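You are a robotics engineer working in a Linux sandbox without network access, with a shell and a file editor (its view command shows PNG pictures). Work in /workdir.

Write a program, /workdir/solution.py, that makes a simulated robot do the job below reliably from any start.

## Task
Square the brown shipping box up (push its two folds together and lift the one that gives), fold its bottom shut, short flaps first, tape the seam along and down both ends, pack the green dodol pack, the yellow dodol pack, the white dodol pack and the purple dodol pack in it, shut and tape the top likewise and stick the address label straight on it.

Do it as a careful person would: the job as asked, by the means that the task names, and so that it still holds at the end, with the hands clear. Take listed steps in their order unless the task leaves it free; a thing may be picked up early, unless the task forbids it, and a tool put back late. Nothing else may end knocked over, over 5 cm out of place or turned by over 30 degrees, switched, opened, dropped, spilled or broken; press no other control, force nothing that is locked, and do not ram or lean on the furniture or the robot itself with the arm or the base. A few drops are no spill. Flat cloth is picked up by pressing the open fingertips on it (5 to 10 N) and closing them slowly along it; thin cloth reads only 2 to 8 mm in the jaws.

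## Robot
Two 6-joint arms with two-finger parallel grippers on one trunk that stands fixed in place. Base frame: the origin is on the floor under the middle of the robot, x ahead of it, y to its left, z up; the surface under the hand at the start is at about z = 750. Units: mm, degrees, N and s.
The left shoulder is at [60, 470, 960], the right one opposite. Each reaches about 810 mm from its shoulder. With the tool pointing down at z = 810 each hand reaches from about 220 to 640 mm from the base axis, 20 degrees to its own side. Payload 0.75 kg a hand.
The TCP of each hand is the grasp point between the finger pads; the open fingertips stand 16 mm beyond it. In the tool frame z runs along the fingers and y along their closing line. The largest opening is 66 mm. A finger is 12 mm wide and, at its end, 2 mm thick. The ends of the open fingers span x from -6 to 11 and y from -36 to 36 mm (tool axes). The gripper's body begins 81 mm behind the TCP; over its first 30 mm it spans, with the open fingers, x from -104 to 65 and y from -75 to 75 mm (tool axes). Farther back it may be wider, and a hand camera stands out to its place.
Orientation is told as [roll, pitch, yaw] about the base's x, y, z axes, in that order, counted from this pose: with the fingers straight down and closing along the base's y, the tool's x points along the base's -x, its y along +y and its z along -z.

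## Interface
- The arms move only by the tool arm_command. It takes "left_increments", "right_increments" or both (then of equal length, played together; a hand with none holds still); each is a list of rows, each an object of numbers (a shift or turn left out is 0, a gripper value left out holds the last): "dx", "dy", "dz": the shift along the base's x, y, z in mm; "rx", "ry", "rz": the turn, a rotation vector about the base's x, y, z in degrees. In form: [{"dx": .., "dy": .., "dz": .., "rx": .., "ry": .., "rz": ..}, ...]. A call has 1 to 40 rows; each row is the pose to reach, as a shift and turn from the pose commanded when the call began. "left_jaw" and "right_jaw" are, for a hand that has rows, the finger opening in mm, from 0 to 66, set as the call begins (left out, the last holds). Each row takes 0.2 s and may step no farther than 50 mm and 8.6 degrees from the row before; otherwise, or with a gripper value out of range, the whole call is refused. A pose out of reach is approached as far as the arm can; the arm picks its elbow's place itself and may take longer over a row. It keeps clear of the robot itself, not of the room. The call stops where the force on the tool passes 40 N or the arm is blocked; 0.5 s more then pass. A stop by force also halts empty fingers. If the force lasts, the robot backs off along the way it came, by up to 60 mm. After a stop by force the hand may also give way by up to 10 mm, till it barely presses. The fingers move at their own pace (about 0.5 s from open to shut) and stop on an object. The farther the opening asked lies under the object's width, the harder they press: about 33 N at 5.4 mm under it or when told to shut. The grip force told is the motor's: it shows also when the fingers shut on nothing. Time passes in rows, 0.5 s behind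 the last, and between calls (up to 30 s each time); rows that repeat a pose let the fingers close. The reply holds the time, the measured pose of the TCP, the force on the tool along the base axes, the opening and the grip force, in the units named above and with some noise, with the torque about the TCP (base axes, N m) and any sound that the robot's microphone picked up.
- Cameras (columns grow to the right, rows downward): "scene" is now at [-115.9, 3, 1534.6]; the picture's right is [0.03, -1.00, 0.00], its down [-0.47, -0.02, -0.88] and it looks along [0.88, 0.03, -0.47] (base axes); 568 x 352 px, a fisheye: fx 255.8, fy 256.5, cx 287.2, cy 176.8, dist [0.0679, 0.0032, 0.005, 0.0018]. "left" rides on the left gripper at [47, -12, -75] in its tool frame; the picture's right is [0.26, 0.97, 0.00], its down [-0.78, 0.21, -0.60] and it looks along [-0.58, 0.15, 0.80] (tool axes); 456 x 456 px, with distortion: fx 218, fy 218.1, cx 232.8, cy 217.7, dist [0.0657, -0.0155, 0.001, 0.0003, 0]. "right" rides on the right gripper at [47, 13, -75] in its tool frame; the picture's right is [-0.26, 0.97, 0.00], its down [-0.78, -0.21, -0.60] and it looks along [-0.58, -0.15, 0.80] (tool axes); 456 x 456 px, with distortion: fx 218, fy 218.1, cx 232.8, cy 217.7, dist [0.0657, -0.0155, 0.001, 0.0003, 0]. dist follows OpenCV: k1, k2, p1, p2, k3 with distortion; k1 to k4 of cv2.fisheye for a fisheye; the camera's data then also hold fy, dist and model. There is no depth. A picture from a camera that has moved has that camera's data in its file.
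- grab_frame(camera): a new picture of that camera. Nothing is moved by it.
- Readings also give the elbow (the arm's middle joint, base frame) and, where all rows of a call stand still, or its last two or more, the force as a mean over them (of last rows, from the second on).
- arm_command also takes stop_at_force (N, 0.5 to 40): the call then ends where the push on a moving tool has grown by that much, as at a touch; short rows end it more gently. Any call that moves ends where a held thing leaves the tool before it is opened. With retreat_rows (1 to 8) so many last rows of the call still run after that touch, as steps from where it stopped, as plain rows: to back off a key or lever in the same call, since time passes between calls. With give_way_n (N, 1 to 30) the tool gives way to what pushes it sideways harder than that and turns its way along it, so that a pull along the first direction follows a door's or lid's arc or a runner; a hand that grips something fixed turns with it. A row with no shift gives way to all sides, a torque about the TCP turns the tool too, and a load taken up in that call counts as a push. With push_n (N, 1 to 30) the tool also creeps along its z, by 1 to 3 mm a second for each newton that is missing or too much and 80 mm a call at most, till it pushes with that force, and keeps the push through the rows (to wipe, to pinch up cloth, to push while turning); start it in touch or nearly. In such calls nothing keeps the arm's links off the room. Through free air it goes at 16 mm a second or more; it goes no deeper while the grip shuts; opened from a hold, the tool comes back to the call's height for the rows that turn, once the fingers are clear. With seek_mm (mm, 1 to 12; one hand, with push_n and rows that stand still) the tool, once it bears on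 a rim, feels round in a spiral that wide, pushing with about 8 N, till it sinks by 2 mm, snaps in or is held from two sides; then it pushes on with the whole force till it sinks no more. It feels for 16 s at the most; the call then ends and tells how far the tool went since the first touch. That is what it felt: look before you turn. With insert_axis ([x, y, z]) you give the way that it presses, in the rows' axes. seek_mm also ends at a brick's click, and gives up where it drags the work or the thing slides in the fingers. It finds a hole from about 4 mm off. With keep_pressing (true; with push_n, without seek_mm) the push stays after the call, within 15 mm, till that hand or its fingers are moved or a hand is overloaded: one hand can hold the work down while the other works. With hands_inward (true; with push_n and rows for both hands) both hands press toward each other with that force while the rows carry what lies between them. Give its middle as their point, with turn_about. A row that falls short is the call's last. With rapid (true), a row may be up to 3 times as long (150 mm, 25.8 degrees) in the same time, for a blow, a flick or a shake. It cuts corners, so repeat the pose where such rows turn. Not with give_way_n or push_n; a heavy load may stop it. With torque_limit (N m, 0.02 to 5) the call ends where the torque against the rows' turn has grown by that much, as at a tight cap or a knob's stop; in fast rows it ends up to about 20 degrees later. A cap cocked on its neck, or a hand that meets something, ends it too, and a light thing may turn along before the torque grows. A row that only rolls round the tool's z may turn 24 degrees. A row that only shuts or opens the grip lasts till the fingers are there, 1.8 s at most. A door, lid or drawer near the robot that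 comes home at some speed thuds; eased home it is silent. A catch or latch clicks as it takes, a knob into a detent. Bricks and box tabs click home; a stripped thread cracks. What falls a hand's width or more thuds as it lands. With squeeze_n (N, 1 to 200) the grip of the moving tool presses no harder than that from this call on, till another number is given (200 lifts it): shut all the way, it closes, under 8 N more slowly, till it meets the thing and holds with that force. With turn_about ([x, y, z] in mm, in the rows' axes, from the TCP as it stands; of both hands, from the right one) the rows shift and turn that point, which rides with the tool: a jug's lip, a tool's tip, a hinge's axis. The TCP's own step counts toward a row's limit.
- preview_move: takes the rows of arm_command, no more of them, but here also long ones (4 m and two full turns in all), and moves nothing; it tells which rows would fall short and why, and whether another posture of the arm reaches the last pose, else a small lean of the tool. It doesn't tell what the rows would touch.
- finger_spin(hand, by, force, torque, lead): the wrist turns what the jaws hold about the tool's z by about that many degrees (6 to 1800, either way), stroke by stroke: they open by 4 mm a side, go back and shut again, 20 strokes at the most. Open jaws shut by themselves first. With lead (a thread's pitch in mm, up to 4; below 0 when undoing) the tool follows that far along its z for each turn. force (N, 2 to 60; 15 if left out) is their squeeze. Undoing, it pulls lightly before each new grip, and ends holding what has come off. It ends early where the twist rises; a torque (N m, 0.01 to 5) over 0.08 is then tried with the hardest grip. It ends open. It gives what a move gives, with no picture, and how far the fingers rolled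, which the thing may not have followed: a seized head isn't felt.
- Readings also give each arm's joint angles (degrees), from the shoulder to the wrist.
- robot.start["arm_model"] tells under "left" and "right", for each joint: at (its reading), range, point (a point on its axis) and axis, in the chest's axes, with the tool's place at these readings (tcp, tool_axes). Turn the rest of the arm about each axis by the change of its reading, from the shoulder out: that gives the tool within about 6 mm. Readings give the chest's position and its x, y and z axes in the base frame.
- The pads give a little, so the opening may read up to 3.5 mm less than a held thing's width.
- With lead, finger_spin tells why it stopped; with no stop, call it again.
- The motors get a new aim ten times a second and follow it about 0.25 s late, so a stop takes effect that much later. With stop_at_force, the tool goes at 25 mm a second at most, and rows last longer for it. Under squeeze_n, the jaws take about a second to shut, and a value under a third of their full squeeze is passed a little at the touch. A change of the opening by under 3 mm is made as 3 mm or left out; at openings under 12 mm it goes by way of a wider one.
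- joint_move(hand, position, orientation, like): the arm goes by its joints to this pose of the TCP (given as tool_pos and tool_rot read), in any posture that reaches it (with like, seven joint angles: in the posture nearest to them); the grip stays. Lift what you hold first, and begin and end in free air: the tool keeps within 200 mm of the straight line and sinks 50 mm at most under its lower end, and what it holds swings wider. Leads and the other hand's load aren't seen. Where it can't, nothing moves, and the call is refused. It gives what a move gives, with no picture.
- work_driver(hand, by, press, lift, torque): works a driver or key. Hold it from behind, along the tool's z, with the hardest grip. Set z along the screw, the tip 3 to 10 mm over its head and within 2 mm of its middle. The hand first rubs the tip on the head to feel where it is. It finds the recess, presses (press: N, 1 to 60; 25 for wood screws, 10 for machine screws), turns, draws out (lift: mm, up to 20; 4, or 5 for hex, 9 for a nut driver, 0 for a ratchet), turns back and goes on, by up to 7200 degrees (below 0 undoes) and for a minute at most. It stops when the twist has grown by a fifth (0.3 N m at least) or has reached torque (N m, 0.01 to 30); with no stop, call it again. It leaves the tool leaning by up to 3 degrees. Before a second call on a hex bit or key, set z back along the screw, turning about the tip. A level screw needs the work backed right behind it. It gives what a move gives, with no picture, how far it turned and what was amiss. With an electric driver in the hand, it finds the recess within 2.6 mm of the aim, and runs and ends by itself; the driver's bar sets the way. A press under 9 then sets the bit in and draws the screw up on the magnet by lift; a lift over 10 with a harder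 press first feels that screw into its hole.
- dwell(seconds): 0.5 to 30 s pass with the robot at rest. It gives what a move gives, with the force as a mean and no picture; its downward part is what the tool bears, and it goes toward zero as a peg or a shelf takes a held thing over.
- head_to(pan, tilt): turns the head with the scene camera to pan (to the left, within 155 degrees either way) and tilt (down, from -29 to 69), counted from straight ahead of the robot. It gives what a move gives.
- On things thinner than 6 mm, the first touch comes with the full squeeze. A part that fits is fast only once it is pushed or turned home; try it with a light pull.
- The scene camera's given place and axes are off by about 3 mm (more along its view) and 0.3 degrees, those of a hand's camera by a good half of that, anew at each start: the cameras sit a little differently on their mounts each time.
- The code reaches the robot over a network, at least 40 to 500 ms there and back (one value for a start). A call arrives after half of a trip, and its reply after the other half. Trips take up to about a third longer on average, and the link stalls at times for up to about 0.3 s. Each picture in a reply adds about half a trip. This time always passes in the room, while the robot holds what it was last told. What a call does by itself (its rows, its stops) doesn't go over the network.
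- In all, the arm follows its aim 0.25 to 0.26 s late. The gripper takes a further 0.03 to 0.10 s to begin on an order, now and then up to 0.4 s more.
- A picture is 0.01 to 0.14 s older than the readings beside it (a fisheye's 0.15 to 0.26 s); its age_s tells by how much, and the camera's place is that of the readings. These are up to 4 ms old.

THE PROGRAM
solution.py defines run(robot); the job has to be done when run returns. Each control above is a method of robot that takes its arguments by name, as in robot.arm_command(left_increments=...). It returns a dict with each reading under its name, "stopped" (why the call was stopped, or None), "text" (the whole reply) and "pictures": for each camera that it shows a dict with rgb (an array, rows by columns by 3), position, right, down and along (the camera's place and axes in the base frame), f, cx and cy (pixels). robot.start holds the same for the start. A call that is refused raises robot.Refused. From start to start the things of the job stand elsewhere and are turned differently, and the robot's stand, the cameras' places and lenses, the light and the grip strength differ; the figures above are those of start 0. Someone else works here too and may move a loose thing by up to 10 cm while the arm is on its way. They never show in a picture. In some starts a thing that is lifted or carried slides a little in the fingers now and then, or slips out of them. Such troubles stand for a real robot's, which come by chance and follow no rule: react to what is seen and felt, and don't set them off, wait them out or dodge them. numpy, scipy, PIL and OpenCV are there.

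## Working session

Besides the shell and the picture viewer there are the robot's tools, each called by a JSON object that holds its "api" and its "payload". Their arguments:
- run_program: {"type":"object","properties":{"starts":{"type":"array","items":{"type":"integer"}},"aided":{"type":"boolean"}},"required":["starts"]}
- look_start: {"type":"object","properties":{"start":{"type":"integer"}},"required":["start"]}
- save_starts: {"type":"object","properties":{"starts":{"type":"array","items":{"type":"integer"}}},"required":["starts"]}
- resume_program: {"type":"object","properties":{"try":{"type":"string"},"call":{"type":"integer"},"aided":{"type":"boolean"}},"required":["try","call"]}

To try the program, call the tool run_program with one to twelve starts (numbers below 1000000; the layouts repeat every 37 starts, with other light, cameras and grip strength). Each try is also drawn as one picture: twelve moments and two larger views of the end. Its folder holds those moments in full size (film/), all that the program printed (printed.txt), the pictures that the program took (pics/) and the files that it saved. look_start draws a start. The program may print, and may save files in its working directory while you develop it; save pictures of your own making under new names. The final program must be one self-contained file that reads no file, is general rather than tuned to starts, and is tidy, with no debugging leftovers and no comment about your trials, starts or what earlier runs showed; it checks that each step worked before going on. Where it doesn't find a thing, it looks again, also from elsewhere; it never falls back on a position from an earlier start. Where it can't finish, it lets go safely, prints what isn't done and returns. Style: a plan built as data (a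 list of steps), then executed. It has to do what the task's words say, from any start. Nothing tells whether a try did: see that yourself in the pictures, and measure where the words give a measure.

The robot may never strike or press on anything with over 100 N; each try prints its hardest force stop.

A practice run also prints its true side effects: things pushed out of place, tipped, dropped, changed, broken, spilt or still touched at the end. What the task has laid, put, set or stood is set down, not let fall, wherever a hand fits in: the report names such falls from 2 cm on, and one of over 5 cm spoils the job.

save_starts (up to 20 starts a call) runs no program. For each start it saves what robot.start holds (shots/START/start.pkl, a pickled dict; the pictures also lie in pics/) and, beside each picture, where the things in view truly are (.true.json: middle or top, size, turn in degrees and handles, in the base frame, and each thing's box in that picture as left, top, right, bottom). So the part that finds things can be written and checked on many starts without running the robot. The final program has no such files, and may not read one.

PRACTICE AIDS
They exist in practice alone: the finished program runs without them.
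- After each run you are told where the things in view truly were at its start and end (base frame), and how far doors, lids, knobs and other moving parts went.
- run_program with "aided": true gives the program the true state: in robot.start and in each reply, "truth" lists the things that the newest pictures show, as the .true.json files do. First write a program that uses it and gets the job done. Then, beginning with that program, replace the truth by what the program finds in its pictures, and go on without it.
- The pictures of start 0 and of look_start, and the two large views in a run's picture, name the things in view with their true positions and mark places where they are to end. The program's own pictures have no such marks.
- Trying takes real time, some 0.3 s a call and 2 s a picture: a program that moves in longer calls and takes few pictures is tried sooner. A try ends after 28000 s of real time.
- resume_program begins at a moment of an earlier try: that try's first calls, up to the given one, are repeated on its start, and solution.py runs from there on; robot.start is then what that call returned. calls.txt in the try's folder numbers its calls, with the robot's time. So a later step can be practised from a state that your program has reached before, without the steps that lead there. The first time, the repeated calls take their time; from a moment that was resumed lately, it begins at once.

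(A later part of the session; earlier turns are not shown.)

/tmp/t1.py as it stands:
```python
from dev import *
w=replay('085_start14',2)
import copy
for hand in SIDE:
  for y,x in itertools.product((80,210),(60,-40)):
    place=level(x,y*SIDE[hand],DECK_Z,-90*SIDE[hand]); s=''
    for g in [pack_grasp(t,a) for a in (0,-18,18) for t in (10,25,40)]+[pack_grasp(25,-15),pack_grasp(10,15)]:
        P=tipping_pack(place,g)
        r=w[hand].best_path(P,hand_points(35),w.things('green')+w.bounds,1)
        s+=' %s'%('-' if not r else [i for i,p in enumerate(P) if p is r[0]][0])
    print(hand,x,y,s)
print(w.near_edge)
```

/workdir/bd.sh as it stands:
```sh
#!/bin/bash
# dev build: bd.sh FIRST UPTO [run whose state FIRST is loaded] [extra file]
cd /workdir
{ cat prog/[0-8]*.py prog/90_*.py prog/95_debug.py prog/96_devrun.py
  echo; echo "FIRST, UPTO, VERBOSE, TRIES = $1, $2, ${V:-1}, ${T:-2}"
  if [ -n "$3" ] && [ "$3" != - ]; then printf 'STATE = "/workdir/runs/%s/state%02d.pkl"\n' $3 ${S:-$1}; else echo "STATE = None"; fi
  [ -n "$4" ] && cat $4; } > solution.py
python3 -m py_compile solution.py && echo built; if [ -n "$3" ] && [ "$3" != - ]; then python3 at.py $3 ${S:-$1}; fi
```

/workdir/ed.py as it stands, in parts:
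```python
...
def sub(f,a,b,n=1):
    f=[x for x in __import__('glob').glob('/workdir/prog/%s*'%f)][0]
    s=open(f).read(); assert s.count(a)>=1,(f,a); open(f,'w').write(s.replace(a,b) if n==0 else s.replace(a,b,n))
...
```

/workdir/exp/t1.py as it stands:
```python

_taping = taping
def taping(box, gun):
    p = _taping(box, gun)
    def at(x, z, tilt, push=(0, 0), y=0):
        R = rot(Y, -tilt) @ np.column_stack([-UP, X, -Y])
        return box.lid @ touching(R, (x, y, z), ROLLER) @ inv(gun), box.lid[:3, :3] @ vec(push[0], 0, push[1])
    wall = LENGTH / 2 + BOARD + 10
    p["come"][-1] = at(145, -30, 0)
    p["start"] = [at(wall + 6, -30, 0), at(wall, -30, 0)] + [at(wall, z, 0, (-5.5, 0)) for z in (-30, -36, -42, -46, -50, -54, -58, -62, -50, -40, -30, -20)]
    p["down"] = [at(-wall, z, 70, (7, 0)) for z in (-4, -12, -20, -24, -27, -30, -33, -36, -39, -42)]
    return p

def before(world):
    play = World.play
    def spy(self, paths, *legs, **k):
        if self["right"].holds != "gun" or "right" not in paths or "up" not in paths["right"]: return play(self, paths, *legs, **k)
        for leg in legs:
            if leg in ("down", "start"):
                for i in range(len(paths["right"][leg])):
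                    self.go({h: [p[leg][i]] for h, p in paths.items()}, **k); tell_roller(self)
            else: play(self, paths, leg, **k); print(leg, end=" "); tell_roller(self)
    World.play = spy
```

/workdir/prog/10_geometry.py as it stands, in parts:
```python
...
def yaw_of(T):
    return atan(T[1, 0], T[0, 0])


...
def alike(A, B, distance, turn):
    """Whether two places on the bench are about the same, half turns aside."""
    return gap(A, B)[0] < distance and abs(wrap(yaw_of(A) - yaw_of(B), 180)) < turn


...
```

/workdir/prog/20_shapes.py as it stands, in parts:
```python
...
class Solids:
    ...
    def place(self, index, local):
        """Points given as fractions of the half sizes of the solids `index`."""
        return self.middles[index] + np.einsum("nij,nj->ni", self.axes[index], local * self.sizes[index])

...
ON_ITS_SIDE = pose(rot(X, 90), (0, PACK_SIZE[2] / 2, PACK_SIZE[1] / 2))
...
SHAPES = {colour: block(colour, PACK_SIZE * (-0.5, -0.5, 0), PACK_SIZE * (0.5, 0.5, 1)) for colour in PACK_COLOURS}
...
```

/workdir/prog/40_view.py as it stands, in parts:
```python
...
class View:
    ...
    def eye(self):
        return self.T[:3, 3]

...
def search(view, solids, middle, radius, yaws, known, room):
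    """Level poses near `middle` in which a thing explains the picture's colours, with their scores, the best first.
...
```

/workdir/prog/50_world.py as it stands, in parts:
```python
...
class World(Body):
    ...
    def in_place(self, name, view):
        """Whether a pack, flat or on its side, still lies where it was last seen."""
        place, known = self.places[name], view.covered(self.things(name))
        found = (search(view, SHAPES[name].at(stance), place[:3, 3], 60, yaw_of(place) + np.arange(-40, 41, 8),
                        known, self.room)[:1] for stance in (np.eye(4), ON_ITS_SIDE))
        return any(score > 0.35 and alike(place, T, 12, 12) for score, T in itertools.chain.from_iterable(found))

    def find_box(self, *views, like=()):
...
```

```bash
cd /workdir && sed -n 1,270p prog/80_steps.py
```

```text
# ---------------------------------------------------------------- the steps

def close_in(world, name, hand, grasp):
    """Brings the open fingers round a pack, and draws back if it is no longer where it was."""
    arm = world[hand]
    for by_feel in (False, False, True):
        paths = world.reach(name, lambda _: taking_pack(world.places[name], grasp), {hand: PACK_OPENING})
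        for legs in (("come", "near"), ("grasp",)):
            world.play(paths, *legs, step=12)
            if gap(arm.T, arm.aim)[0] > 9 or not (by_feel or world.in_place(name, world.look(hand))):
                break
        else:
            return paths
        world.play(paths, "near", "come", step=12)
    raise Failed(f"cannot get the fingers round the {name} pack")


def take_pack(world, name, hand, grasp):
    world.rest(OTHER[hand])
    paths = close_in(world, name, hand, grasp)
    width = world.grip(hand, 0, squeeze=12)
    if np.abs(PACK_SIZE[1:] - 1 - width).min() > 4:
        raise Failed(f"the {name} pack is not square between the fingers")
    world[hand].hold(name, inv(grasp))
    world.play(paths, "lift", step=12)
    if on_its_side(world[hand]):
        raise Failed(f"the {name} pack lies on its side")


def on_its_side(arm):
    return arm.width < PACK_SIZE[1:].mean()


def release_pack(world, paths):
    (hand,) = paths
    for leg, step in (("come", 15), ("enter", 15), ("put", 5)):
        if not world[hand].has_hold:
            raise Failed(f"the {world[hand].holds} pack has slipped")
        world.play(paths, leg, step=step)
    world.grip(hand, min(world[hand].width + 14.5, WIDE_OPEN))
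    world[hand].hold(None)
    world.play(paths, "leave", step=20)


def put_pack(world, hand, place):
    arm, name = world[hand], world[hand].holds
    putting = tipping_pack if on_its_side(arm) else putting_pack
    paths = {hand: world.approach(hand, putting(place, inv(arm.in_hand)), but=name)}
    world.places[name] = place
    release_pack(world, paths)
    world.find(name, world.look(hand))


def slide(world, name, paths_for, opening):
    """Slides a thing under the fingertips of the hands in `paths_for`."""
    world.rest(*(hand for hand in SIDE if hand not in paths_for))
    paths = world.reach(name, lambda hand: paths_for[hand](world.place_of(name)), dict.fromkeys(paths_for, opening))
    world.play(paths, "come")
    world.play(paths, "press", "draw", step=6, turn=2)
    world.play(paths, "leave", step=10)


def slide_pack(world, name, goal):
    paths_for = functools.partial(sliding, goal=goal, spots=[PACK_SIZE * UP], force=8)
    hand = world.handy(paths_for(world.places[name]), 15.0, name)
    slide(world, name, {hand: paths_for}, 15.0)
    world.places[name] = goal
    world.find(name, world.look(hand))


def slide_box(world, goal, paths_for):
    slide(world, "box", {hand: functools.partial(paths, goal=goal) for hand, paths in paths_for.items()}, WIDE_OPEN)
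    world.box.place = goal
    world.rest(*SIDE)
    world.find_box()


def put_aside(world, names=PACK_COLOURS):
    """Takes packs from the bench to their waiting places."""
    grasps = [pack_grasp(tilt, ahead) for ahead in (0, -18, 18) for tilt in (10, 25, 40)]
    for _ in range(9):
        names = [name for name in names if world.places[name][2, 3] < DECK_Z - 1]
        if not names:
            return world.rest(*SIDE)
        move = plan_taking(world, names, grasps, lambda hand, grasp: putting_pack(waiting_place(world, hand), grasp))
        if move:
            take_pack(world, *move)
            put_pack(world, move[1], waiting_place(world, move[1]))
        else:
            name = min(names, key=lambda name: world.places[name][0, 3])
            slide_pack(world, name, freer_place(world, name))
    raise Failed("the packs cannot be put aside")


def turn_box(world, goal):
    """Brings the open box to a place, unless it is there."""
    for _ in range(3):
        if alike(world.box.place, goal, 14, 4):
            return
        paths = world.reach("box", lambda _: turning(world.box, goal), {"right": PINCH_OPENING})
        carry_box(world, paths, world.box.but(place=goal))
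    raise Failed("the box does not stay where it is put")


def carry_box(world, paths, result):
    """Carries the box by one flap."""
    world.box_may_be = [world.box, result]
    world.play(paths, "come", "grasp", step=12)
    if not 0.5 < world.grip("right", 0) < 8:
        raise Failed("the flap is not between the fingers")
    world.play(paths, "lift", step=8)
    world.play(paths, "carry", step=15, turn=5)
    world.play(paths, "put", step=6)
    world.box = result
    world.grip("right", PINCH_OPENING)
    world.play(paths, "leave", step=15)
    world.find_box(world.look("scene"))


def lay_out(world):
    """Slides the lying box to where it can be squared up; gives the shift that it needs meanwhile."""
    for _ in range(7):
        if (shift := squaring_shift(world, world.box, 0)) is not None:
            return shift
        goal = next_place(world)
        slide_box(world, goal, sliders(world, world.box.place, goal))
    raise Failed("the box does not stay where it is put")


def loosen(world):
    for openings in LOOSENING_OPENINGS:
        if world.box.square < LOOSE:
            lay_out(world)
            paths = world.reach("box", lambda hand: loosening(world.box, hand, openings[hand], world.attempt), openings)
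            world.box_may_be = [world.box.but(square=square) for square in (25, 42, 2)]
            world.play(paths, "come")
            world.play(paths, "push", step=4)
            if world["right"].opening > openings["right"] + 1.2:
                # The fold has got between the fingers, so the leading one is too high.
                world.play(paths, "off", step=8)
                continue
            world.play(paths, "lift", step=6)
            gave = norm(apply(world["left"].T, TIP) - apply(world["right"].T, TIP)) < LENGTH + WIDTH - 2
            world.wait(8 if gave else 1)
            world.play(paths, *(["leave"] if gave else ["lower", "off"]), step=8)
            world.rest(*SIDE)
            world.find_box(like=world.box_may_be)
    if world.box.square < LOOSE:
        raise Failed("neither fold gives")


def square_up(world):
    for seconds in (30, 60, 90):
        shift = lay_out(world)
        paths = world.reach("box", lambda hand: squaring(world.box, shift, hand), SQUARING_OPENINGS)
        place = world.box.place @ pose(None, -shift * X)
        world.box_may_be = [Box("lying", place, square) for square in (90, 72, 52, 28, 2)]
        world.play(paths, "come")
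        world.play(paths, "grip", step=5)
        world.play(paths, "lift", step=10)
        world.play(paths, "overbend", step=8)
        world.wait(seconds)
        world.play(paths, "ease", step=10)
        world.play(paths, "leave", step=12)
        world.box = Box("lying", place)
        world.rest(*SIDE)
        if world.find_box(like=world.box_may_be).square > SQUARE:
            return
    raise Failed("the box does not stay square")


def stand_up(world):
    goal = crosswise(world.station)
    if world.box.stance == "lying":
        paths = world.reach("box", lambda _: standing_up(world.box, goal), {"right": PINCH_OPENING})
        carry_box(world, paths, Box("bottom up", goal, 180 - world.box.square))


def fold_short_flaps(world):
    turn_box(world, crosswise(world.station))
    paths = world.reach("box", lambda hand: overbending(world.box, hand), dict.fromkeys(SIDE, OVERBENDING_OPENING))
    world.play(paths, "come")
    world.play(paths, "fold", step=8)
    down = world.arrived(19)
    world.wait(25)
    world.play(paths, "leave", step=12)
    if not down:
        raise Failed("the short flaps do not go down")
    world.box.flaps[[NEAR, FAR]] = 92
    world.find_box(world.look("scene"))


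def straddle(world, paths):
    """With both long flaps down under the two hands, the left one takes them over."""
    left, right = ({hand: paths[hand]} for hand in SIDE)
    if not world.arrived(18):
        raise Failed("the long flaps do not go down")
    world.box.flaps[:] = 90
    world.play(right, "hold", step=5, turn=3)
    world.wait(15)
    world["left"].tip = vec(11, 34, 16)
    world.play(left, "swing", step=4, turn=3)
    world["left"].tip = vec(11, 0, 16)
    world.play(left, "hold", step=4, turn=3)
    world.play(right, "leave", step=12)


def shut_long_flaps(world):
    if world.taped == world.box.stance:
        return
    if world.box.flaps[[LEFT, RIGHT]].max() < 20:
        turn_box(world, world.station)
    paths = world.reach("box", lambda hand: shutting_long(world.box, hand), BOTH_OPEN)
    world.box_may_be = world.box.sprung((LEFT, RIGHT), (90, 55, 25, 0))
    world.play(paths, "come")
    world.play(paths, "fold", step=8)
    straddle(world, paths)


def realign(world):
    """Slides the upright box back to its station, if it has strayed and the hands can get at it."""
    for diagonal in (-1, 1, -1):
        def paths_for(hand):
            return realigning(world.box, world.station, diagonal, hand)

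        if not alike(world.box.place, world.station, 22, 6) and all(
                world[hand].best_path(paths_for(hand), hand_points(WIDE_OPEN), world.things("box") + world.bounds, 5)
                for hand in SIDE):
            paths = world.reach("box", paths_for, BOTH_OPEN)
            world.play(paths, "come", step=15)
            world.play(paths, "clasp", "slide", step=4, turn=2)
            world.play(paths, "leave", step=12)
            world.box.place = world.station
            world.rest(*SIDE)
            world.find_box()


def shut_top(world):
    if world.taped == world.box.stance:
        return
    realign(world)
    if world.box.flaps[[LEFT, RIGHT]].min() > 35:
        return shut_long_flaps(world)
    short = world.reach("box", lambda hand: shutting_short(world.box, hand), SHORT_OPENINGS)
    left, right = ({hand: short[hand]} for hand in SIDE)
    world.play(short, "come")
    world.play(short, "fold", step=8)
    if not world.arrived(18):
        raise Failed("the short flaps do not go down")
    world.play(right, "span", "press", step=4)
    world.play(left, "leave", step=12)
    world.box.flaps[[NEAR, FAR]] = 90
    world.box_may_be = world.box.sprung((LEFT, RIGHT), (90, 55, 25, -10))
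    paths = {}
    for hand in SIDE:
        paths.update(world.reach("box", lambda _: shutting_long(world.box, hand), {hand: WIDE_OPEN}))
        world.play({hand: paths[hand]}, "come")
        world.play({hand: paths[hand]}, "fold", step=8)
        if hand == "left":
            world.box.flaps[LEFT] = 90
            world.play(paths, "press")
            world.play(right, "leave", step=12)
    straddle(world, paths)


def take_gun(world):
    arm = world["right"]
    if world.shapes["gun"] is not GUN:
        paths = world.reach("gun", lambda _: toppling(world.shapes["gun"].at(world.places["gun"])), {"right": 0.0})
        world.play(paths, "come", step=15)
```

```bash
cd /workdir && sed -n 270,540p prog/80_steps.py; cat prog/95_debug.py
```

```text
        world.play(paths, "come", step=15)
        world.play(paths, "push", step=3)
        world.play(paths, "leave", step=15)
        world.rest("right")
        world.find("gun", like=GUN_STANCES)
        if world.shapes["gun"] is not GUN:
            raise Failed("the gun does not lie flat")
    last = world.places["gun"]
    paths = world.reach("gun", lambda _: taking_gun(world.places["gun"]), {"right": GUN_OPENING})
    # Where someone else has put the gun is its place from then on.
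    if world.guns_place is None or (gap(last, world.places["gun"])[0] > 25 and not world.attempt):
        world.guns_place = world.places["gun"]
    world.play(paths, "come", "grasp", step=10)
    if not 18 < world.grip("right", 0) < 26:
        raise Failed("the gun's handle is not between the fingers")
    arm.hold("gun", GUN_SETTLED)
    world.play(paths, "lift", step=8)


def put_gun_back(world):
    arm = world["right"]
    world.places["gun"] = world.guns_place
    paths = {"right": world.approach("right", putting_gun(world.places["gun"], arm.in_hand), but="gun")}
    world.play(paths, "come", "lower", step=12)
    world.play(paths, "put", step=4)
    world.grip("right", GUN_OPENING)
    arm.hold(None)
    world.play(paths, "leave", step=12)
    world.find("gun", world.look("right"))


def return_gun(world):
    """Sees to it that the gun lies in its place, also after a fall."""
    for _ in range(3):
        if world["right"].holds:
            put_gun_back(world)
        if world.shapes["gun"] is GUN and np.less(gap(world.places["gun"], world.guns_place), (30, 18)).all():
            return
        take_gun(world)
    raise Failed("the gun does not stay in its place")


def tape(world):
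    """Tapes the seam while the left hand holds the flaps down. The tape rips off the roll as it sticks."""
    if world.taped == world.box.stance:
        return
    arm, steering = world["right"], {"aside": 0.0}

    def paths(hold=None):
        right = taping(world.box, arm.in_hand, **steering)
        return dict({"left": bracing(left["left"][hold][-1], right)} if hold else {}, right=right)

    def steer(onto=0.0):
        if (roller := world.find_roller()) is not None:
            steering["aside"] += np.clip(onto - roller[1], -14, 14)
        return roller

    take_gun(world)
    world.find_box(world.look("scene"))
    left = {"left": holding_seam(world.box)}
    world.approach("right", [paths()["right"]])
    world.find_in_hand("right", world.look("scene"), world.look("right"))
    arm.tip = apply(arm.in_hand, ROLLER)
    rips = world.sounds.count("rip")
    world.play(paths(), "come", step=20, turn=5)
    begun = world.play_till(paths("hold"), "start", "rip", rips + 2 - world.sounds.count("rip"))
    world.play(paths("hold"), "up", step=5, turn=3)
    steer()
    world.play(paths("hold"), "begin", step=5, turn=3)
    world.play(left, "leave", step=12)
    steer(onto=4)
    world.play(paths(), "along", step=5, turn=3)
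    world.play(left, "steady", step=8)
    steer()
    world.play(paths("steady"), "over", step=4, turn=3)
    if (roller := steer()) is not None:
        steering["sunk"] = np.clip(OVER_THE_EDGE - roller[2], -4, 24)
    world.play(paths("steady"), "down", step=4)
    ended = world.play_till(paths("steady"), "end", "rip")
    world.play_till(paths("steady"), "cut", "snap")
    world.play(paths("steady"), "off", step=4, turn=3)
    if begun and ended:
        world.taped = world.box.stance
    world.play(paths(), "leave", step=15)
    world.play(left, "free", step=15)


def check_tape(world):
    world.rest(*SIDE)
    view = world.look("scene")
    lid = world.find_box(view, like=world.box.sprung((LEFT, RIGHT), (90, 55))).lid
    heard, world.taped = world.taped == world.box.stance, None
    if not heard:
        raise Failed("the tape was not heard to stick down both ends")
    if world.box.flaps.min() < 70 or not tape_shows(view, lid, np.outer(np.linspace(-103, 103, 12), X)):
        raise Failed("the seam is not taped all along")
    world.box.flaps[:] = 90
    for wall, hand in ((NEAR, "left"), (FAR, "right")):
        leg = OUTWARD[wall] * (LENGTH / 2 + BOARD) - np.outer((14, 32, 52), UP)
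        if wall == FAR or not tape_shows(view, lid, leg):
            if not tape_shows(world.look_at(hand, apply(lid, leg[1]), 180, lid[:3, :3] @ OUTWARD[wall]), lid, leg):
                raise Failed("the tape does not go down both ends")
    world.rest(*SIDE)


def turn_over(world):
    if world.box.stance == "upright":
        return
    goal = landing(world.station)
    world.box_may_be = [world.box, Box("upright", goal)]
    paths = world.reach("box", lambda hand: flipping(world.box, goal, hand), BOTH_OPEN)
    world.play(paths, "come", step=20)
    world.play(paths, "clasp", step=4)
    world.play(paths, "lift", step=10)
    world.play(paths, "rise", step=15, turn=4)
    world.play(paths, "roll", turn=5)
    world.play(paths, "lower", step=15, turn=4)
    world.play(paths, "put", step=5)
    world.box = Box("upright", goal)
    world.play(paths, "leave", step=10)
    world.find_box(world.look("scene"))


def open_wide(world):
    turn_box(world, world.station)
    paths = world.reach("box", lambda hand: flaring(world.box, hand), BOTH_OPEN)
    world.play(paths, "come", "enter", step=15)
    world.play(paths, "bend", step=6)
    world.wait(8)
    world.play(paths, "leave", step=12)
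    world.box.flaps = FLARED.copy()
    world.rest(*SIDE)
    world.find_box()


def pack(world, name):
    def plan():
        return plan_taking(world, [name], [pack_grasp(*SLOTS[name][2:])], lambda _, grasp: packing(world.box, name, grasp))

    if not plan():
        put_aside(world, [name])
    if not (move := plan()):
        raise Failed(f"no hand can bring the {name} pack into the box")
    hand = move[1]
    take_pack(world, *move)
    paths = world.reach("box", lambda _: packing(world.box, name, inv(world[hand].in_hand)), {hand: None})
    release_pack(world, paths)
    if share_of(world.look(hand), name, apply(slot_place(world.box, name), PACK_TOP)) < 0.2:
        raise Failed(f"the {name} pack is not in its place in the box")
    del world.places[name]


def take_label(world):
    """Peels the label off the feeder, unless that is done."""
    world.rest(*SIDE)
    view = world.look("scene")
    world.find_box(view)
    world.find("feeder", view)
    if share_of(view, "white", apply(world.places["feeder"] @ LABEL_ON_FEEDER, LABEL_POINTS)) < 0.3:
        return
    for arm in world.arms.values():
        arm.hold(None)
    world.shapes["feeder"] = SHAPES["feeder"]
    for _ in range(4):
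        if plan := plan_labelling(world, world.box, 0):
            break
        goal = labelling_place(world)
        slide_box(world, goal, sliders(world, world.box.place, goal))
    else:
        raise Failed("the box does not stay where it is put")
    hand, grasp = plan
    paths = world.reach("feeder", lambda _: [taking_label(world.places["feeder"], grasp)], {hand: LABEL_OPENING})
    world.play(paths, "come", "grasp", step=8)
    world.grip(hand, 0)
    world[hand].hold("label", inv(grasp) @ LABEL_DROOP)
    world.shapes["feeder"] = FEEDER
    world.play(paths, "peel", step=5, turn=3)


def lay_label(world):
    """The hand that holds the label lays it on the lid, and lets go while the other one presses it on."""
    for hand in [hand for hand in SIDE if world[hand].holds == "label"]:
        arm, helper = world[hand], OTHER[hand]

        def paths(_):
            return [laying_label(world.box, LABEL_DROOP @ inv(arm.in_hand))]

        world.reach("box", paths, {hand: None})
        view = world.look_at(helper, apply(arm.T, TIP + 30 * UP), 230)
        world.find_in_hand(hand, world.look("scene"), view)
        world.find_box(world.look("scene"), view)
        laying = {hand: world.approach(hand, paths(hand))}
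        world.play(laying, "come", step=10)
        world.play(laying, "lay", step=4)
        arm.hold(None)
        dabs = dabbing(world.box.lid @ LABEL_SPOT, LABEL_DABS[:1])
        pressing = {helper: world.approach(helper, dabs, DAB_OPENING, also=arm.solids().grown(6))}
        world.play(pressing, "come", "press", step=5)
        world.play(laying, "ease", jaws={hand: 12}, hold=3)
        world.play(laying, "leave", step=3)
        world.play(laying, "away", step=15)
        world.play(pressing, "leave", step=10)


def find_label(world):
    """Where the label lies on the lid, in the lid's frame."""
    world.rest(*SIDE)
    views = [world.look("scene")]
    lid = world.find_box(*views).lid
    hand = min(SIDE, key=lambda hand: norm(world[hand].shoulder - lid[:3, 3]))
    views.append(world.look_at(hand, apply(lid, LABEL_SPOT[:3, 3]), 240))
    numbers, counts = fit_edges(views, lambda p: LABEL.at(lid @ slid(raised(LABEL_SPOT, 0.5), p)), np.zeros(3),
                                (15, 15, 10), world.things(), (16, 8, 4, 2))
    if counts[:, 1].sum() < max(10, 0.3 * counts[:, 0].sum()):
        raise Failed("the label is not on the lid")
    return slid(LABEL_SPOT, numbers)


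def press_label(world):
    spot = find_label(world)
    hand = world.handy(dabbing(world.box.lid @ spot, LABEL_DABS), DAB_OPENING, "box")
    world.rest(OTHER[hand])
    paths = world.reach("box", lambda _: dabbing(world.box.lid @ spot, LABEL_DABS), {hand: DAB_OPENING})
    world.play(paths, "come", "dab", step=6)
    world.play(paths, "leave", step=15)
    askew = yaw_of(find_label(world))
    world.rest(*SIDE)
    if abs(askew) > 6:
        print(f"The label sticks {askew:.0f} degrees askew.")


def put_down(world, hand):
    """Empties a hand: what it still holds goes back; what it has lost is sought below it."""
    arm, name = world[hand], world[hand].holds
    if name == "label":
        return
    if name and arm.has_hold:
        return put_gun_back(world) if name == "gun" else put_pack(world, hand, waiting_place(world, hand))
    if name:
        x, y = arm.held.at(arm.T).middles[0, :2]
        world.places[name] = level(x, y, DECK_Z if x < DECK_EDGE else BENCH_Z, 0)
    arm.hold(None)
    if arm.pinches:
        world.grip(hand, min(max(arm.opening + 15, PINCH_OPENING), WIDE_OPEN))


def let_go(world):
    """Frees the hands and takes them out of the way."""
    for hand in SIDE:
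        world.swing(hand, world[hand].q)
    for hand in sorted(SIDE, key=lambda h: not world[h].holds):
        put_down(world, hand)
        world.rest(hand)


def take_stock(world):
    """After a mishap: looks where the things are and what has become of the box."""
    let_go(world)
    if world.station is not None:
        view = world.look("scene")
        world.find_box(view, like=[world.box] + world.box_may_be)
        for name in list(world.places):
            world.find(name, view, like=GUN_STANCES if name == "gun" else ())




# ---------------------------------------------------------------- development only
import pickle, sys, time, traceback, os
np.set_printoptions(precision=1, suppress=True, linewidth=200)
TRUTH, RECORD, OFFLINE = {}, [], False


class Recorder:
    def __init__(self, robot):
        self.robot, self.Refused, self.start = robot, robot.Refused, robot.start
        if len(robot.start.get("pictures", {})) < 3:
            self.start = dict(robot.start, pictures=pickle.load(open("/workdir/shots/0/start.pkl", "rb"))["pictures"])
            if "left_tool_pos" not in self.start: self.start = dict(robot.dwell(seconds=0.5), pictures=self.start["pictures"])
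        self.note("start", {}, self.start)

    def note(self, name, arguments, reply):
        TRUTH.update({x["name"].replace("brown shipping box", "box"): dict(x, call=len(RECORD)) for x in reply.get("truth", [])})
        if OFFLINE: RECORD.append(None); return
        r = dict(reply)
        r["pictures"] = {c: dict(p, rgb=cv2.imencode(".png", np.asarray(p["rgb"]))[1]) for c, p in reply.get("pictures", {}).items()}
        RECORD.append(None)
        with open("record.pkl", "ab") as f: pickle.dump((name, {k: v for k, v in arguments.items() if "increments" not in k}, r), f)

    def __getattr__(self, name):
        def call(**arguments):
            try: reply = getattr(self.robot, name)(**arguments)
            except self.Refused as e:
                self.note(name, arguments, {"refused": str(e)}); raise
            self.note(name, arguments, reply)
            return reply
        return call


def true_place(name):
    x = TRUTH.get({"gun": "red tape gun", "feeder": "address label"}.get(name, name + " dodol pack"))
    if x is None: return None
    if name == "feeder": return level(*x["centre"][:2], 825, x["yaw"] + 90) @ inv(LABEL_ON_FEEDER)
    return level(*x["centre"][:2], x["foot_top_z"][0], x["yaw"])


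def true_box():
    """pose of the box's own frame (z toward its top), its square angle and flaps, from the newest truth"""
    parts = {k: x for k, x in TRUTH.items() if k == "box" or k.startswith("box ") and "now" in x}
    if not parts: return None
    newest = max(x["call"] for x in parts.values())
    square = 2
    walls = [(x["call"], 180 - x["now"] if "back" in k else x["now"]) for k, x in parts.items() if "wall" in k]
    if walls: square = max(walls)[1]
    flaps = np.zeros((2, 4)); M = box_solids(square, OPEN, OPEN).middles; P, Q = [], []
    for w, n in enumerate(("front", "right", "back", "left")):
        x = parts.get("box %s wall" % n if w else "box")
        if x and x["call"] == newest: P.append(M[w]); Q.append(x["centre"])
        for e, s in ((0, -1), (1, 1)):
            x = parts.get("box %s %s flap" % (n, ("bottom", "top")[e]))
            if x: flaps[e, w] = x["now"]
            if x and x["call"] == newest: P.append(M[w] + UP * s * HALF_HEIGHT[w]); Q.append(x["pivot"])
    P, Q = np.array(P), np.array(Q, float)
    if len(P) < 3 or np.linalg.svd(P - P.mean(0))[1][1] < 20: return None
    R = Rotation.align_vectors(Q - Q.mean(0), P - P.mean(0))[0].as_matrix()
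    return pose(R, Q.mean(0) - R @ P.mean(0)), square, flaps


def place_error(A, B, period=360):
    return "-" if B is None else "%.1f %.1f %.1f" % (*(A[:2, 3] - B[:2, 3]), wrap(yaw_of(A) - yaw_of(B), period))


def box_report(world):
    t = true_box(); B = world.box
    if B is None: return ""
    s = "box %s %.0f %.0f %.0f sq %.0f %s" % (B.stance[0], *B.place[:2, 3], yaw_of(B.place), B.square, B.flaps.round().astype(int))
    if t is None: return s
    T, square, flaps = t; D = inv(B.middle) @ T; own = T[:3, :3].T @ B.middle[:3, :3]
    end = int(own[2, 2] > 0); N = np.array([-Y, -X, Y, X]); order = [int(np.argmax(N @ own @ n)) for n in N]
    e = inv(B.place)[:3, :3] @ (B.middle[:3, 3] - T[:3, 3])
    return s + " TRUE sq %.0f %s err %.1f %.1f %.1f yaw %.1f tilt %.0f" % (square, flaps[end][order].round().astype(int), *e, wrap(yaw_of(B.middle) - yaw_of(T), 180), acos(abs(D[2, 2]))) + (" low %s" % flaps[1 - end].round().astype(int) if np.abs(flaps[1 - end] - 90 * (B.stance == "upright")).max() > 4 else "")


def save_state(world, index):
    if OFFLINE: return
    state = {k: v for k, v in vars(world).items() if k not in ("robot", "reply")}
    with open("state%02d.pkl" % index, "wb") as f: Pickler(f).dump((len(RECORD), state, dict(TRUTH)))


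class Pickler(pickle.Pickler):
    def persistent_id(self, x):
        if isinstance(x, type) and x.__name__ in ("Arm", "Chain", "Box", "Solids", "View", "Layout"): return x.__name__


class Unpickler(pickle.Unpickler):
    def persistent_load(self, name): return globals()[name]


def load_state(world, path):
    with open(path, "rb") as f: calls, state, truth = Unpickler(f).load()
    vars(world).update(state); world.shapes["gun"] = next(g for g in GUN_STANCES if np.allclose(g.middles, world.shapes["gun"].middles)); TRUTH.update({k: dict(x, call=-1) for k, x in truth.items()})
    return calls




def true_gun(world):
    from scipy.optimize import least_squares
    x, arm = TRUTH["red tape gun"], world["right"]
    make = lambda p: arm.T @ small_move(p) @ arm.in_hand
    def res(p):
        G = make(p)
        return np.r_[G[:3, 3] - x["centre"], apply(G, (-93.6, -18, 0)) - x["handles"][0], acos(G[2, 2]) - x["tilt"], p[:3] * (0.3, 0, 0.3), p[3:] * 0.02]
    return make(least_squares(res, np.zeros(6)).x)


def tell_roller(world):
    R = world["right"]; t = true_box(); lid = world.box.lid
    if t: lid = level(*t[0][:2, 3], lid[2, 3], yaw_of(lid) + wrap(yaw_of(t[0]) - yaw_of(lid), 180))
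    G = inv(lid) @ true_gun(world); K = inv(world.box.lid) @ R.T @ R.in_hand
    print("k%.0f,%.0f" % tuple(apply(K, ROLLER)[[0, 2]]), "T%.0f,%.0f" % tuple(apply(G, (141, -48, 0))[[0, 2]]), said(world), end="|"); world.sounds.clear()


def said(world):
    return "".join({"rip": "r", "snap": "S"}.get(s, " " + s + " ") for s in world.sounds)
```

```bash
cd /workdir && cat t1.py; cat ed.py; cat at.py; cat exp/stock.py; ls runs | tail -30; df -h . | tail -1
```

```text
from dev import *
# in_place over all close-in pictures of recent runs
import collections
res=collections.Counter()
for run in ['091_start%d'%s for s in (20,24,25,26,27)]+['088_start3','088_start9','088_start22']:
    log=records(run)
    for state in (2,9,10,11,12):
        try: w=replay(run,state)
        except FileNotFoundError: continue
        a=w.R.i
        with open(f'/workdir/runs/{run}/state%02d.pkl'%(state+1),'rb') as f: b=Unpickler(f).load()[0]
        for i in range(a,b):
            n,g,r=log[i]
            if n!='grab_frame' or g['camera']=='scene' or 'left_tool_pos' not in log[i-1][2] or abs(log[i-1][2][g['camera']+'_gripper_width']-61)>1: continue
            v=view_at(w,i); tip=w[g['camera']].T[:3,3]
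            T={x['name'].split()[0]:x for x in r['truth'] if x['name'].endswith('dodol pack')}
            for name,x in T.items():
                if name in w.places: w.places[name]=level(*x['centre'][:2],750 if x['centre'][2]<800 else 834,x['yaw'])
            for name,x in T.items():
                if name in w.places and norm(tip-x['centre'])<58 and (x['centre'][0]<200 or state==2):
                    P=w.places[name]; out=[]
                    for d in ((2,-2,2),(0,25,0),(22,0,0),(30,30,0),(0,0,25)):
                        w.places[name]=P@level(d[0],d[1],0,d[2]); out.append(w.in_place(name,v))
                    w.places[name]=P; res[tuple(out)]+=1
                    if not out[0] or any(out[1:]): print(run,i,name,out)
print(res)
w=replay('091_start21',86); w.places['gun']=level(470,-400,750,0)
for c in (480,483):
    v=view_at(w,c); t=time.time()
    print([ (lambda r:(round(r[0],2),None if r[1] is None else np.r_[r[1][:2,3],yaw_of(r[1])]))(locate([v],lambda _:s,np.zeros(0),(w.places['gun'][:3,3],130.),YAWS['gun'],w.things('gun'),w.room)) for s in GUN_STANCES],time.time()-t)
w=replay('091_start21',6)
for c in (483-483+282,):
    pass
import re
def sub(f,a,b,n=1):
    f=[x for x in __import__('glob').glob('/workdir/prog/%s*'%f)][0]
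    s=open(f).read(); assert s.count(a)>=1,(f,a); open(f,'w').write(s.replace(a,b) if n==0 else s.replace(a,b,n))
def fn(f,name,text):
    """replaces a top-level function or a method (with its indentation) by text"""
    f=[x for x in __import__('glob').glob('/workdir/prog/%s*'%f)][0]
    s=open(f).read(); m=re.search(r'^( *)def %s\(.*?\n(?=\n*(?:^\1\S|^\S|\Z))(?<!,\n)'%name,s,re.M|re.S); assert m,(f,name)
    rest=s[m.end():]
    open(f,'w').write(s[:m.start()]+(text.strip('\n')+'\n'+rest if text.strip() else rest.lstrip('\n')))
#!/usr/bin/env python3
# at.py RUN STATE: the number in calls.txt at which that state was saved
import sys; sys.path.insert(0,'/workdir')
from dev import *
run,state=sys.argv[1],int(sys.argv[2])
with open(f'/workdir/runs/{run}/state%02d.pkl'%state,'rb') as f: calls=Unpickler(f).load()[0]
log=records(run); lines=[l.split() for l in open(f'/workdir/runs/{run}/calls.txt') if l[0].isdigit()]
print('resume',run,'call',int(lines[-1][0])-(len(log)-calls), lines[-1-(len(log)-calls)], log[calls-1][0])
def before(world): take_stock(world)
084_start11
084_start3
084_start4
084_start8
084_start9
085_start12
085_start13
085_start14
085_start15
085_start16
085_start17
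085_start18
085_start19
086_start14
087_start14
088_start14
088_start22
088_start23
088_start3
088_start36
088_start9
089_start36
090_start14
091_start20
091_start21
091_start24
091_start25
091_start26
091_start27
091_start28
/dev/vda        252G  6.6G   75G   9% /
```

```bash
cd /workdir && python3 - <<'E'
from ed import *
sub('50','''        found = (search(view, SHAPES[name].at(stance), place[:3, 3], 60, yaw_of(place) + np.arange(-40, 41, 8),
                        known, self.room)[:1] for stance in (np.eye(4), ON_ITS_SIDE))
        return any(score > 0.35 and alike(place, T, 12, 12) for score, T in itertools.chain.from_iterable(found))
''','''        found = [option for stance in (np.eye(4), ON_ITS_SIDE)
                 for option in search(view, SHAPES[name].at(stance), place[:3, 3], 60,
                                      yaw_of(place) + np.arange(-40, 41, 8), known, self.room)]
        score, T = max(found, key=lambda option: option[0], default=(0, place))
        return score > 0.35 and alike(place, T, 12, 12)
''')
E
sed -i '/^w=replay(.091_start21.,86)/,$d' t1.py; time python3 t1.py | tail -32
```

```text
091_start26 106 white [True, False, True, False, False]
091_start27 315 green [True, False, True, False, False]
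Counter({(True, False, False, False, False): 76, (True, False, True, False, False): 2})
real	0m55.381s
user	0m54.257s
sys	0m1.308s
```

```bash
cd /workdir && V=1 T=3 ./bd.sh 6 8 091_start21
```

```text
built
resume 091_start21 call 256 ['256', '1023.2', 's', 'grab_frame'] grab_frame
```

{"api": "resume_program", "payload": {"try": "091_start21", "call": 256, "aided": true}}

```text
start 21: the program ran to its end; ended at 1301 s after 102 calls; force stops 1, the hardest at 40 N; side effects: order soursop is still touched; order ginger is still touched; order coconut is still touched; order yam is still touched; picture: runs/092_start21/film.png
truly, at the start (base frame, mm): brown shipping box middle [436.0, 28.0, 752.0], turned -81.0 degrees; green dodol pack middle [316.0, 300.0, 768.0], turned 13.0 degrees; brown shipping box inside top [394.0, 22.0, 833.0], turned -81.0 degrees; yellow dodol pack middle [302.0, 165.0, 768.0], turned 4.0 degrees; white dodol pack middle [447.0, 279.0, 768.0], turned -177.0 degrees; purple dodol pack middle [429.0, 208.0, 768.0], turned -8.0 degrees; address label middle [587.0, 253.0, 825.0], turned -110.0 degrees; brown shipping box left bottom flap middle [348.0, 46.0, 758.0], turned to 0.0 degrees (shut 90.0, open 0.0); brown shipping box front bottom flap middle [348.0, 15.0, 752.0], turned to 0.0 degrees (shut 90.0, open 0.0); brown shipping box left wall middle [432.0, 58.0, 758.0], turned to 2.0 degrees (shut 90.0, open 0.0); brown shipping box back bottom flap middle [372.0, -143.0, 761.0], turned to 0.0 degrees (shut 90.0, open 0.0); brown shipping box back wall middle [460.0, -130.0, 761.0], turned to 178.0 degrees (shut 90.0, open 0.0); brown shipping box left top flap middle [516.0, 71.0, 758.0], turned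 to 0.0 degrees (shut 90.0, open 0.0); brown shipping box front top flap middle [524.0, 42.0, 752.0], turned to 0.0 degrees (shut 90.0, open 0.0); brown shipping box back top flap middle [548.0, -116.0, 761.0], turned to 0.0 degrees (shut 90.0, open 0.0); label feeder middle [623.0, 241.0, 787.0], turned -110.0 degrees
truly, at the end (base frame, mm): brown shipping box middle [450.0, -129.0, 800.0], turned -122.0 degrees; green dodol pack middle [55.0, 79.0, 851.0], turned -90.0 degrees; yellow dodol pack middle [-42.0, 80.0, 851.0], turned -90.0 degrees; white dodol pack middle [57.0, 207.0, 851.0], turned -90.0 degrees; purple dodol pack middle [-41.0, 210.0, 851.0], turned -90.0 degrees; brown shipping box left top flap middle [439.0, 7.0, 885.0], turned to -0.0 degrees (shut 90.0, open 0.0); brown shipping box right top flap middle [319.0, -182.0, 885.0], turned to 0.0 degrees (shut 90.0, open 0.0); brown shipping box front top flap middle [449.0, -129.0, 889.0], turned to 0.6 degrees (shut 90.0, open 0.0); brown shipping box back top flap middle [309.0, -47.0, 889.0], turned to 0.9 degrees (shut 90.0, open 0.0); brown shipping box left wall middle [439.0, 7.0, 800.0], turned to 87.8 degrees (shut 90.0, open 0.0); brown shipping box right wall middle [319.0, -182.0, 800.0], turned to 87.8 degrees (shut 90.0, open 0.0); brown shipping box back wall middle [308.0, -47.0, 800.0], turned to 92.2 degrees (shut 90.0, open 0.0); red tape gun middle [484.0, -383.0, 779.0], turned 35.0 degrees; brown shipping box left bottom flap middle [418.0, -28.0, 756.0], turned to 90.0 degrees (shut 90.0, open 0.0); brown shipping box right bottom flap middle [340.0, -147.0, 756.0], turned to 90.0 degrees (shut 90.0, open 0.0); brown shipping box front bottom flap middle [415.0, -107.0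, 752.0], turned to 90.2 degrees (shut 90.0, open 0.0)
truly, parts that move: brown shipping box left bottom flap turns from 90 (shut) to 0 (open) degrees: 0 at the start, 0 to 146.3 on the way, 90 at the end; brown shipping box front bottom flap turns from 90 (shut) to 0 (open) degrees: 0 at the start, -2.4 to 90.3 on the way, 90.2 at the end; brown shipping box left wall turns from 90 (shut) to 0 (open) degrees: 2 at the start, 2 to 135 on the way, 87.8 at the end; brown shipping box back bottom flap turns from 90 (shut) to 0 (open) degrees: 0 at the start, -2 to 90.3 on the way, 90.2 at the end; brown shipping box back wall turns from 90 (shut) to 0 (open) degrees: 178 at the start, 45 to 178 on the way, 92.2 at the end; brown shipping box left top flap turns from 90 (shut) to 0 (open) degrees: 0 at the start, 0 to 0 on the way, -0 at the end; brown shipping box front top flap turns from 90 (shut) to 0 (open) degrees: 0 at the start, 0 to 8.3 on the way, 0.6 at the end; brown shipping box back top flap turns from 90 (shut) to 0 (open) degrees: 0 at the start, -2.3 to 1.4 on the way, 0.9 at the end
    5 box b 373 -68 -89 sq 91 [ 0 92  3 92] TRUE sq 89 [ 0 89  0 90] err -2.2 2.3 -0.0 yaw 0.1 tilt 0
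    13 box b 381 -41 -26 sq 92 [ 0 92  1 92] TRUE sq 89 [ 0 89  0 90] err 0.2 3.3 0.0 yaw 0.3 tilt 0
    20 box b 382 -41 -26 sq 91 [ 0 92  1 92] TRUE sq 89 [ 0 89  0 90] err 1.6 4.1 0.0 yaw 0.1 tilt 0
    34 box b 378 -48 -25 sq 91 [90 90 90 90] TRUE sq 88 [90 90 90 90] err 0.3 2.8 -0.0 yaw 0.7 tilt 0 low [ 4  0 -1  0]
    37 in hand gun [-0.3 10.1 -0. ] [-5.2 -0.3  1.8]
    roller 49 [106.  -0.  14.] true [103.   1.  17.] rrr
    roller 53 [37.  4.  9.] true [34. -1. 11.] rrrrrrrr
    roller 58 [-75.   2.   9.] true [-82.  -8.  10.] rrrrrrrrrrrrrr
    roller 62 None true [-127.   -1.  -29.] rrrrrrrrrrrrrrrr
    82 box b 390 -57 -23 sq 91 [90 90 90 90]
6 shut and tape the bottom call 85 t 1253 rrrrrrrrrrrrrrrrrS
    92 box b 391 -56 -24 sq 91 [90 90 90 90] TRUE sq 88 [90 90 90 90] err 1.8 4.1 -0.0 yaw -0.4 tilt 0
    102 box u 384 -87 -120 sq 90 [0 1 5 4] TRUE sq 88 [1 0 1 0] err -3.1 3.5 0.0 yaw 2.2 tilt 0
7 turn the box over call 102 t 1301
```

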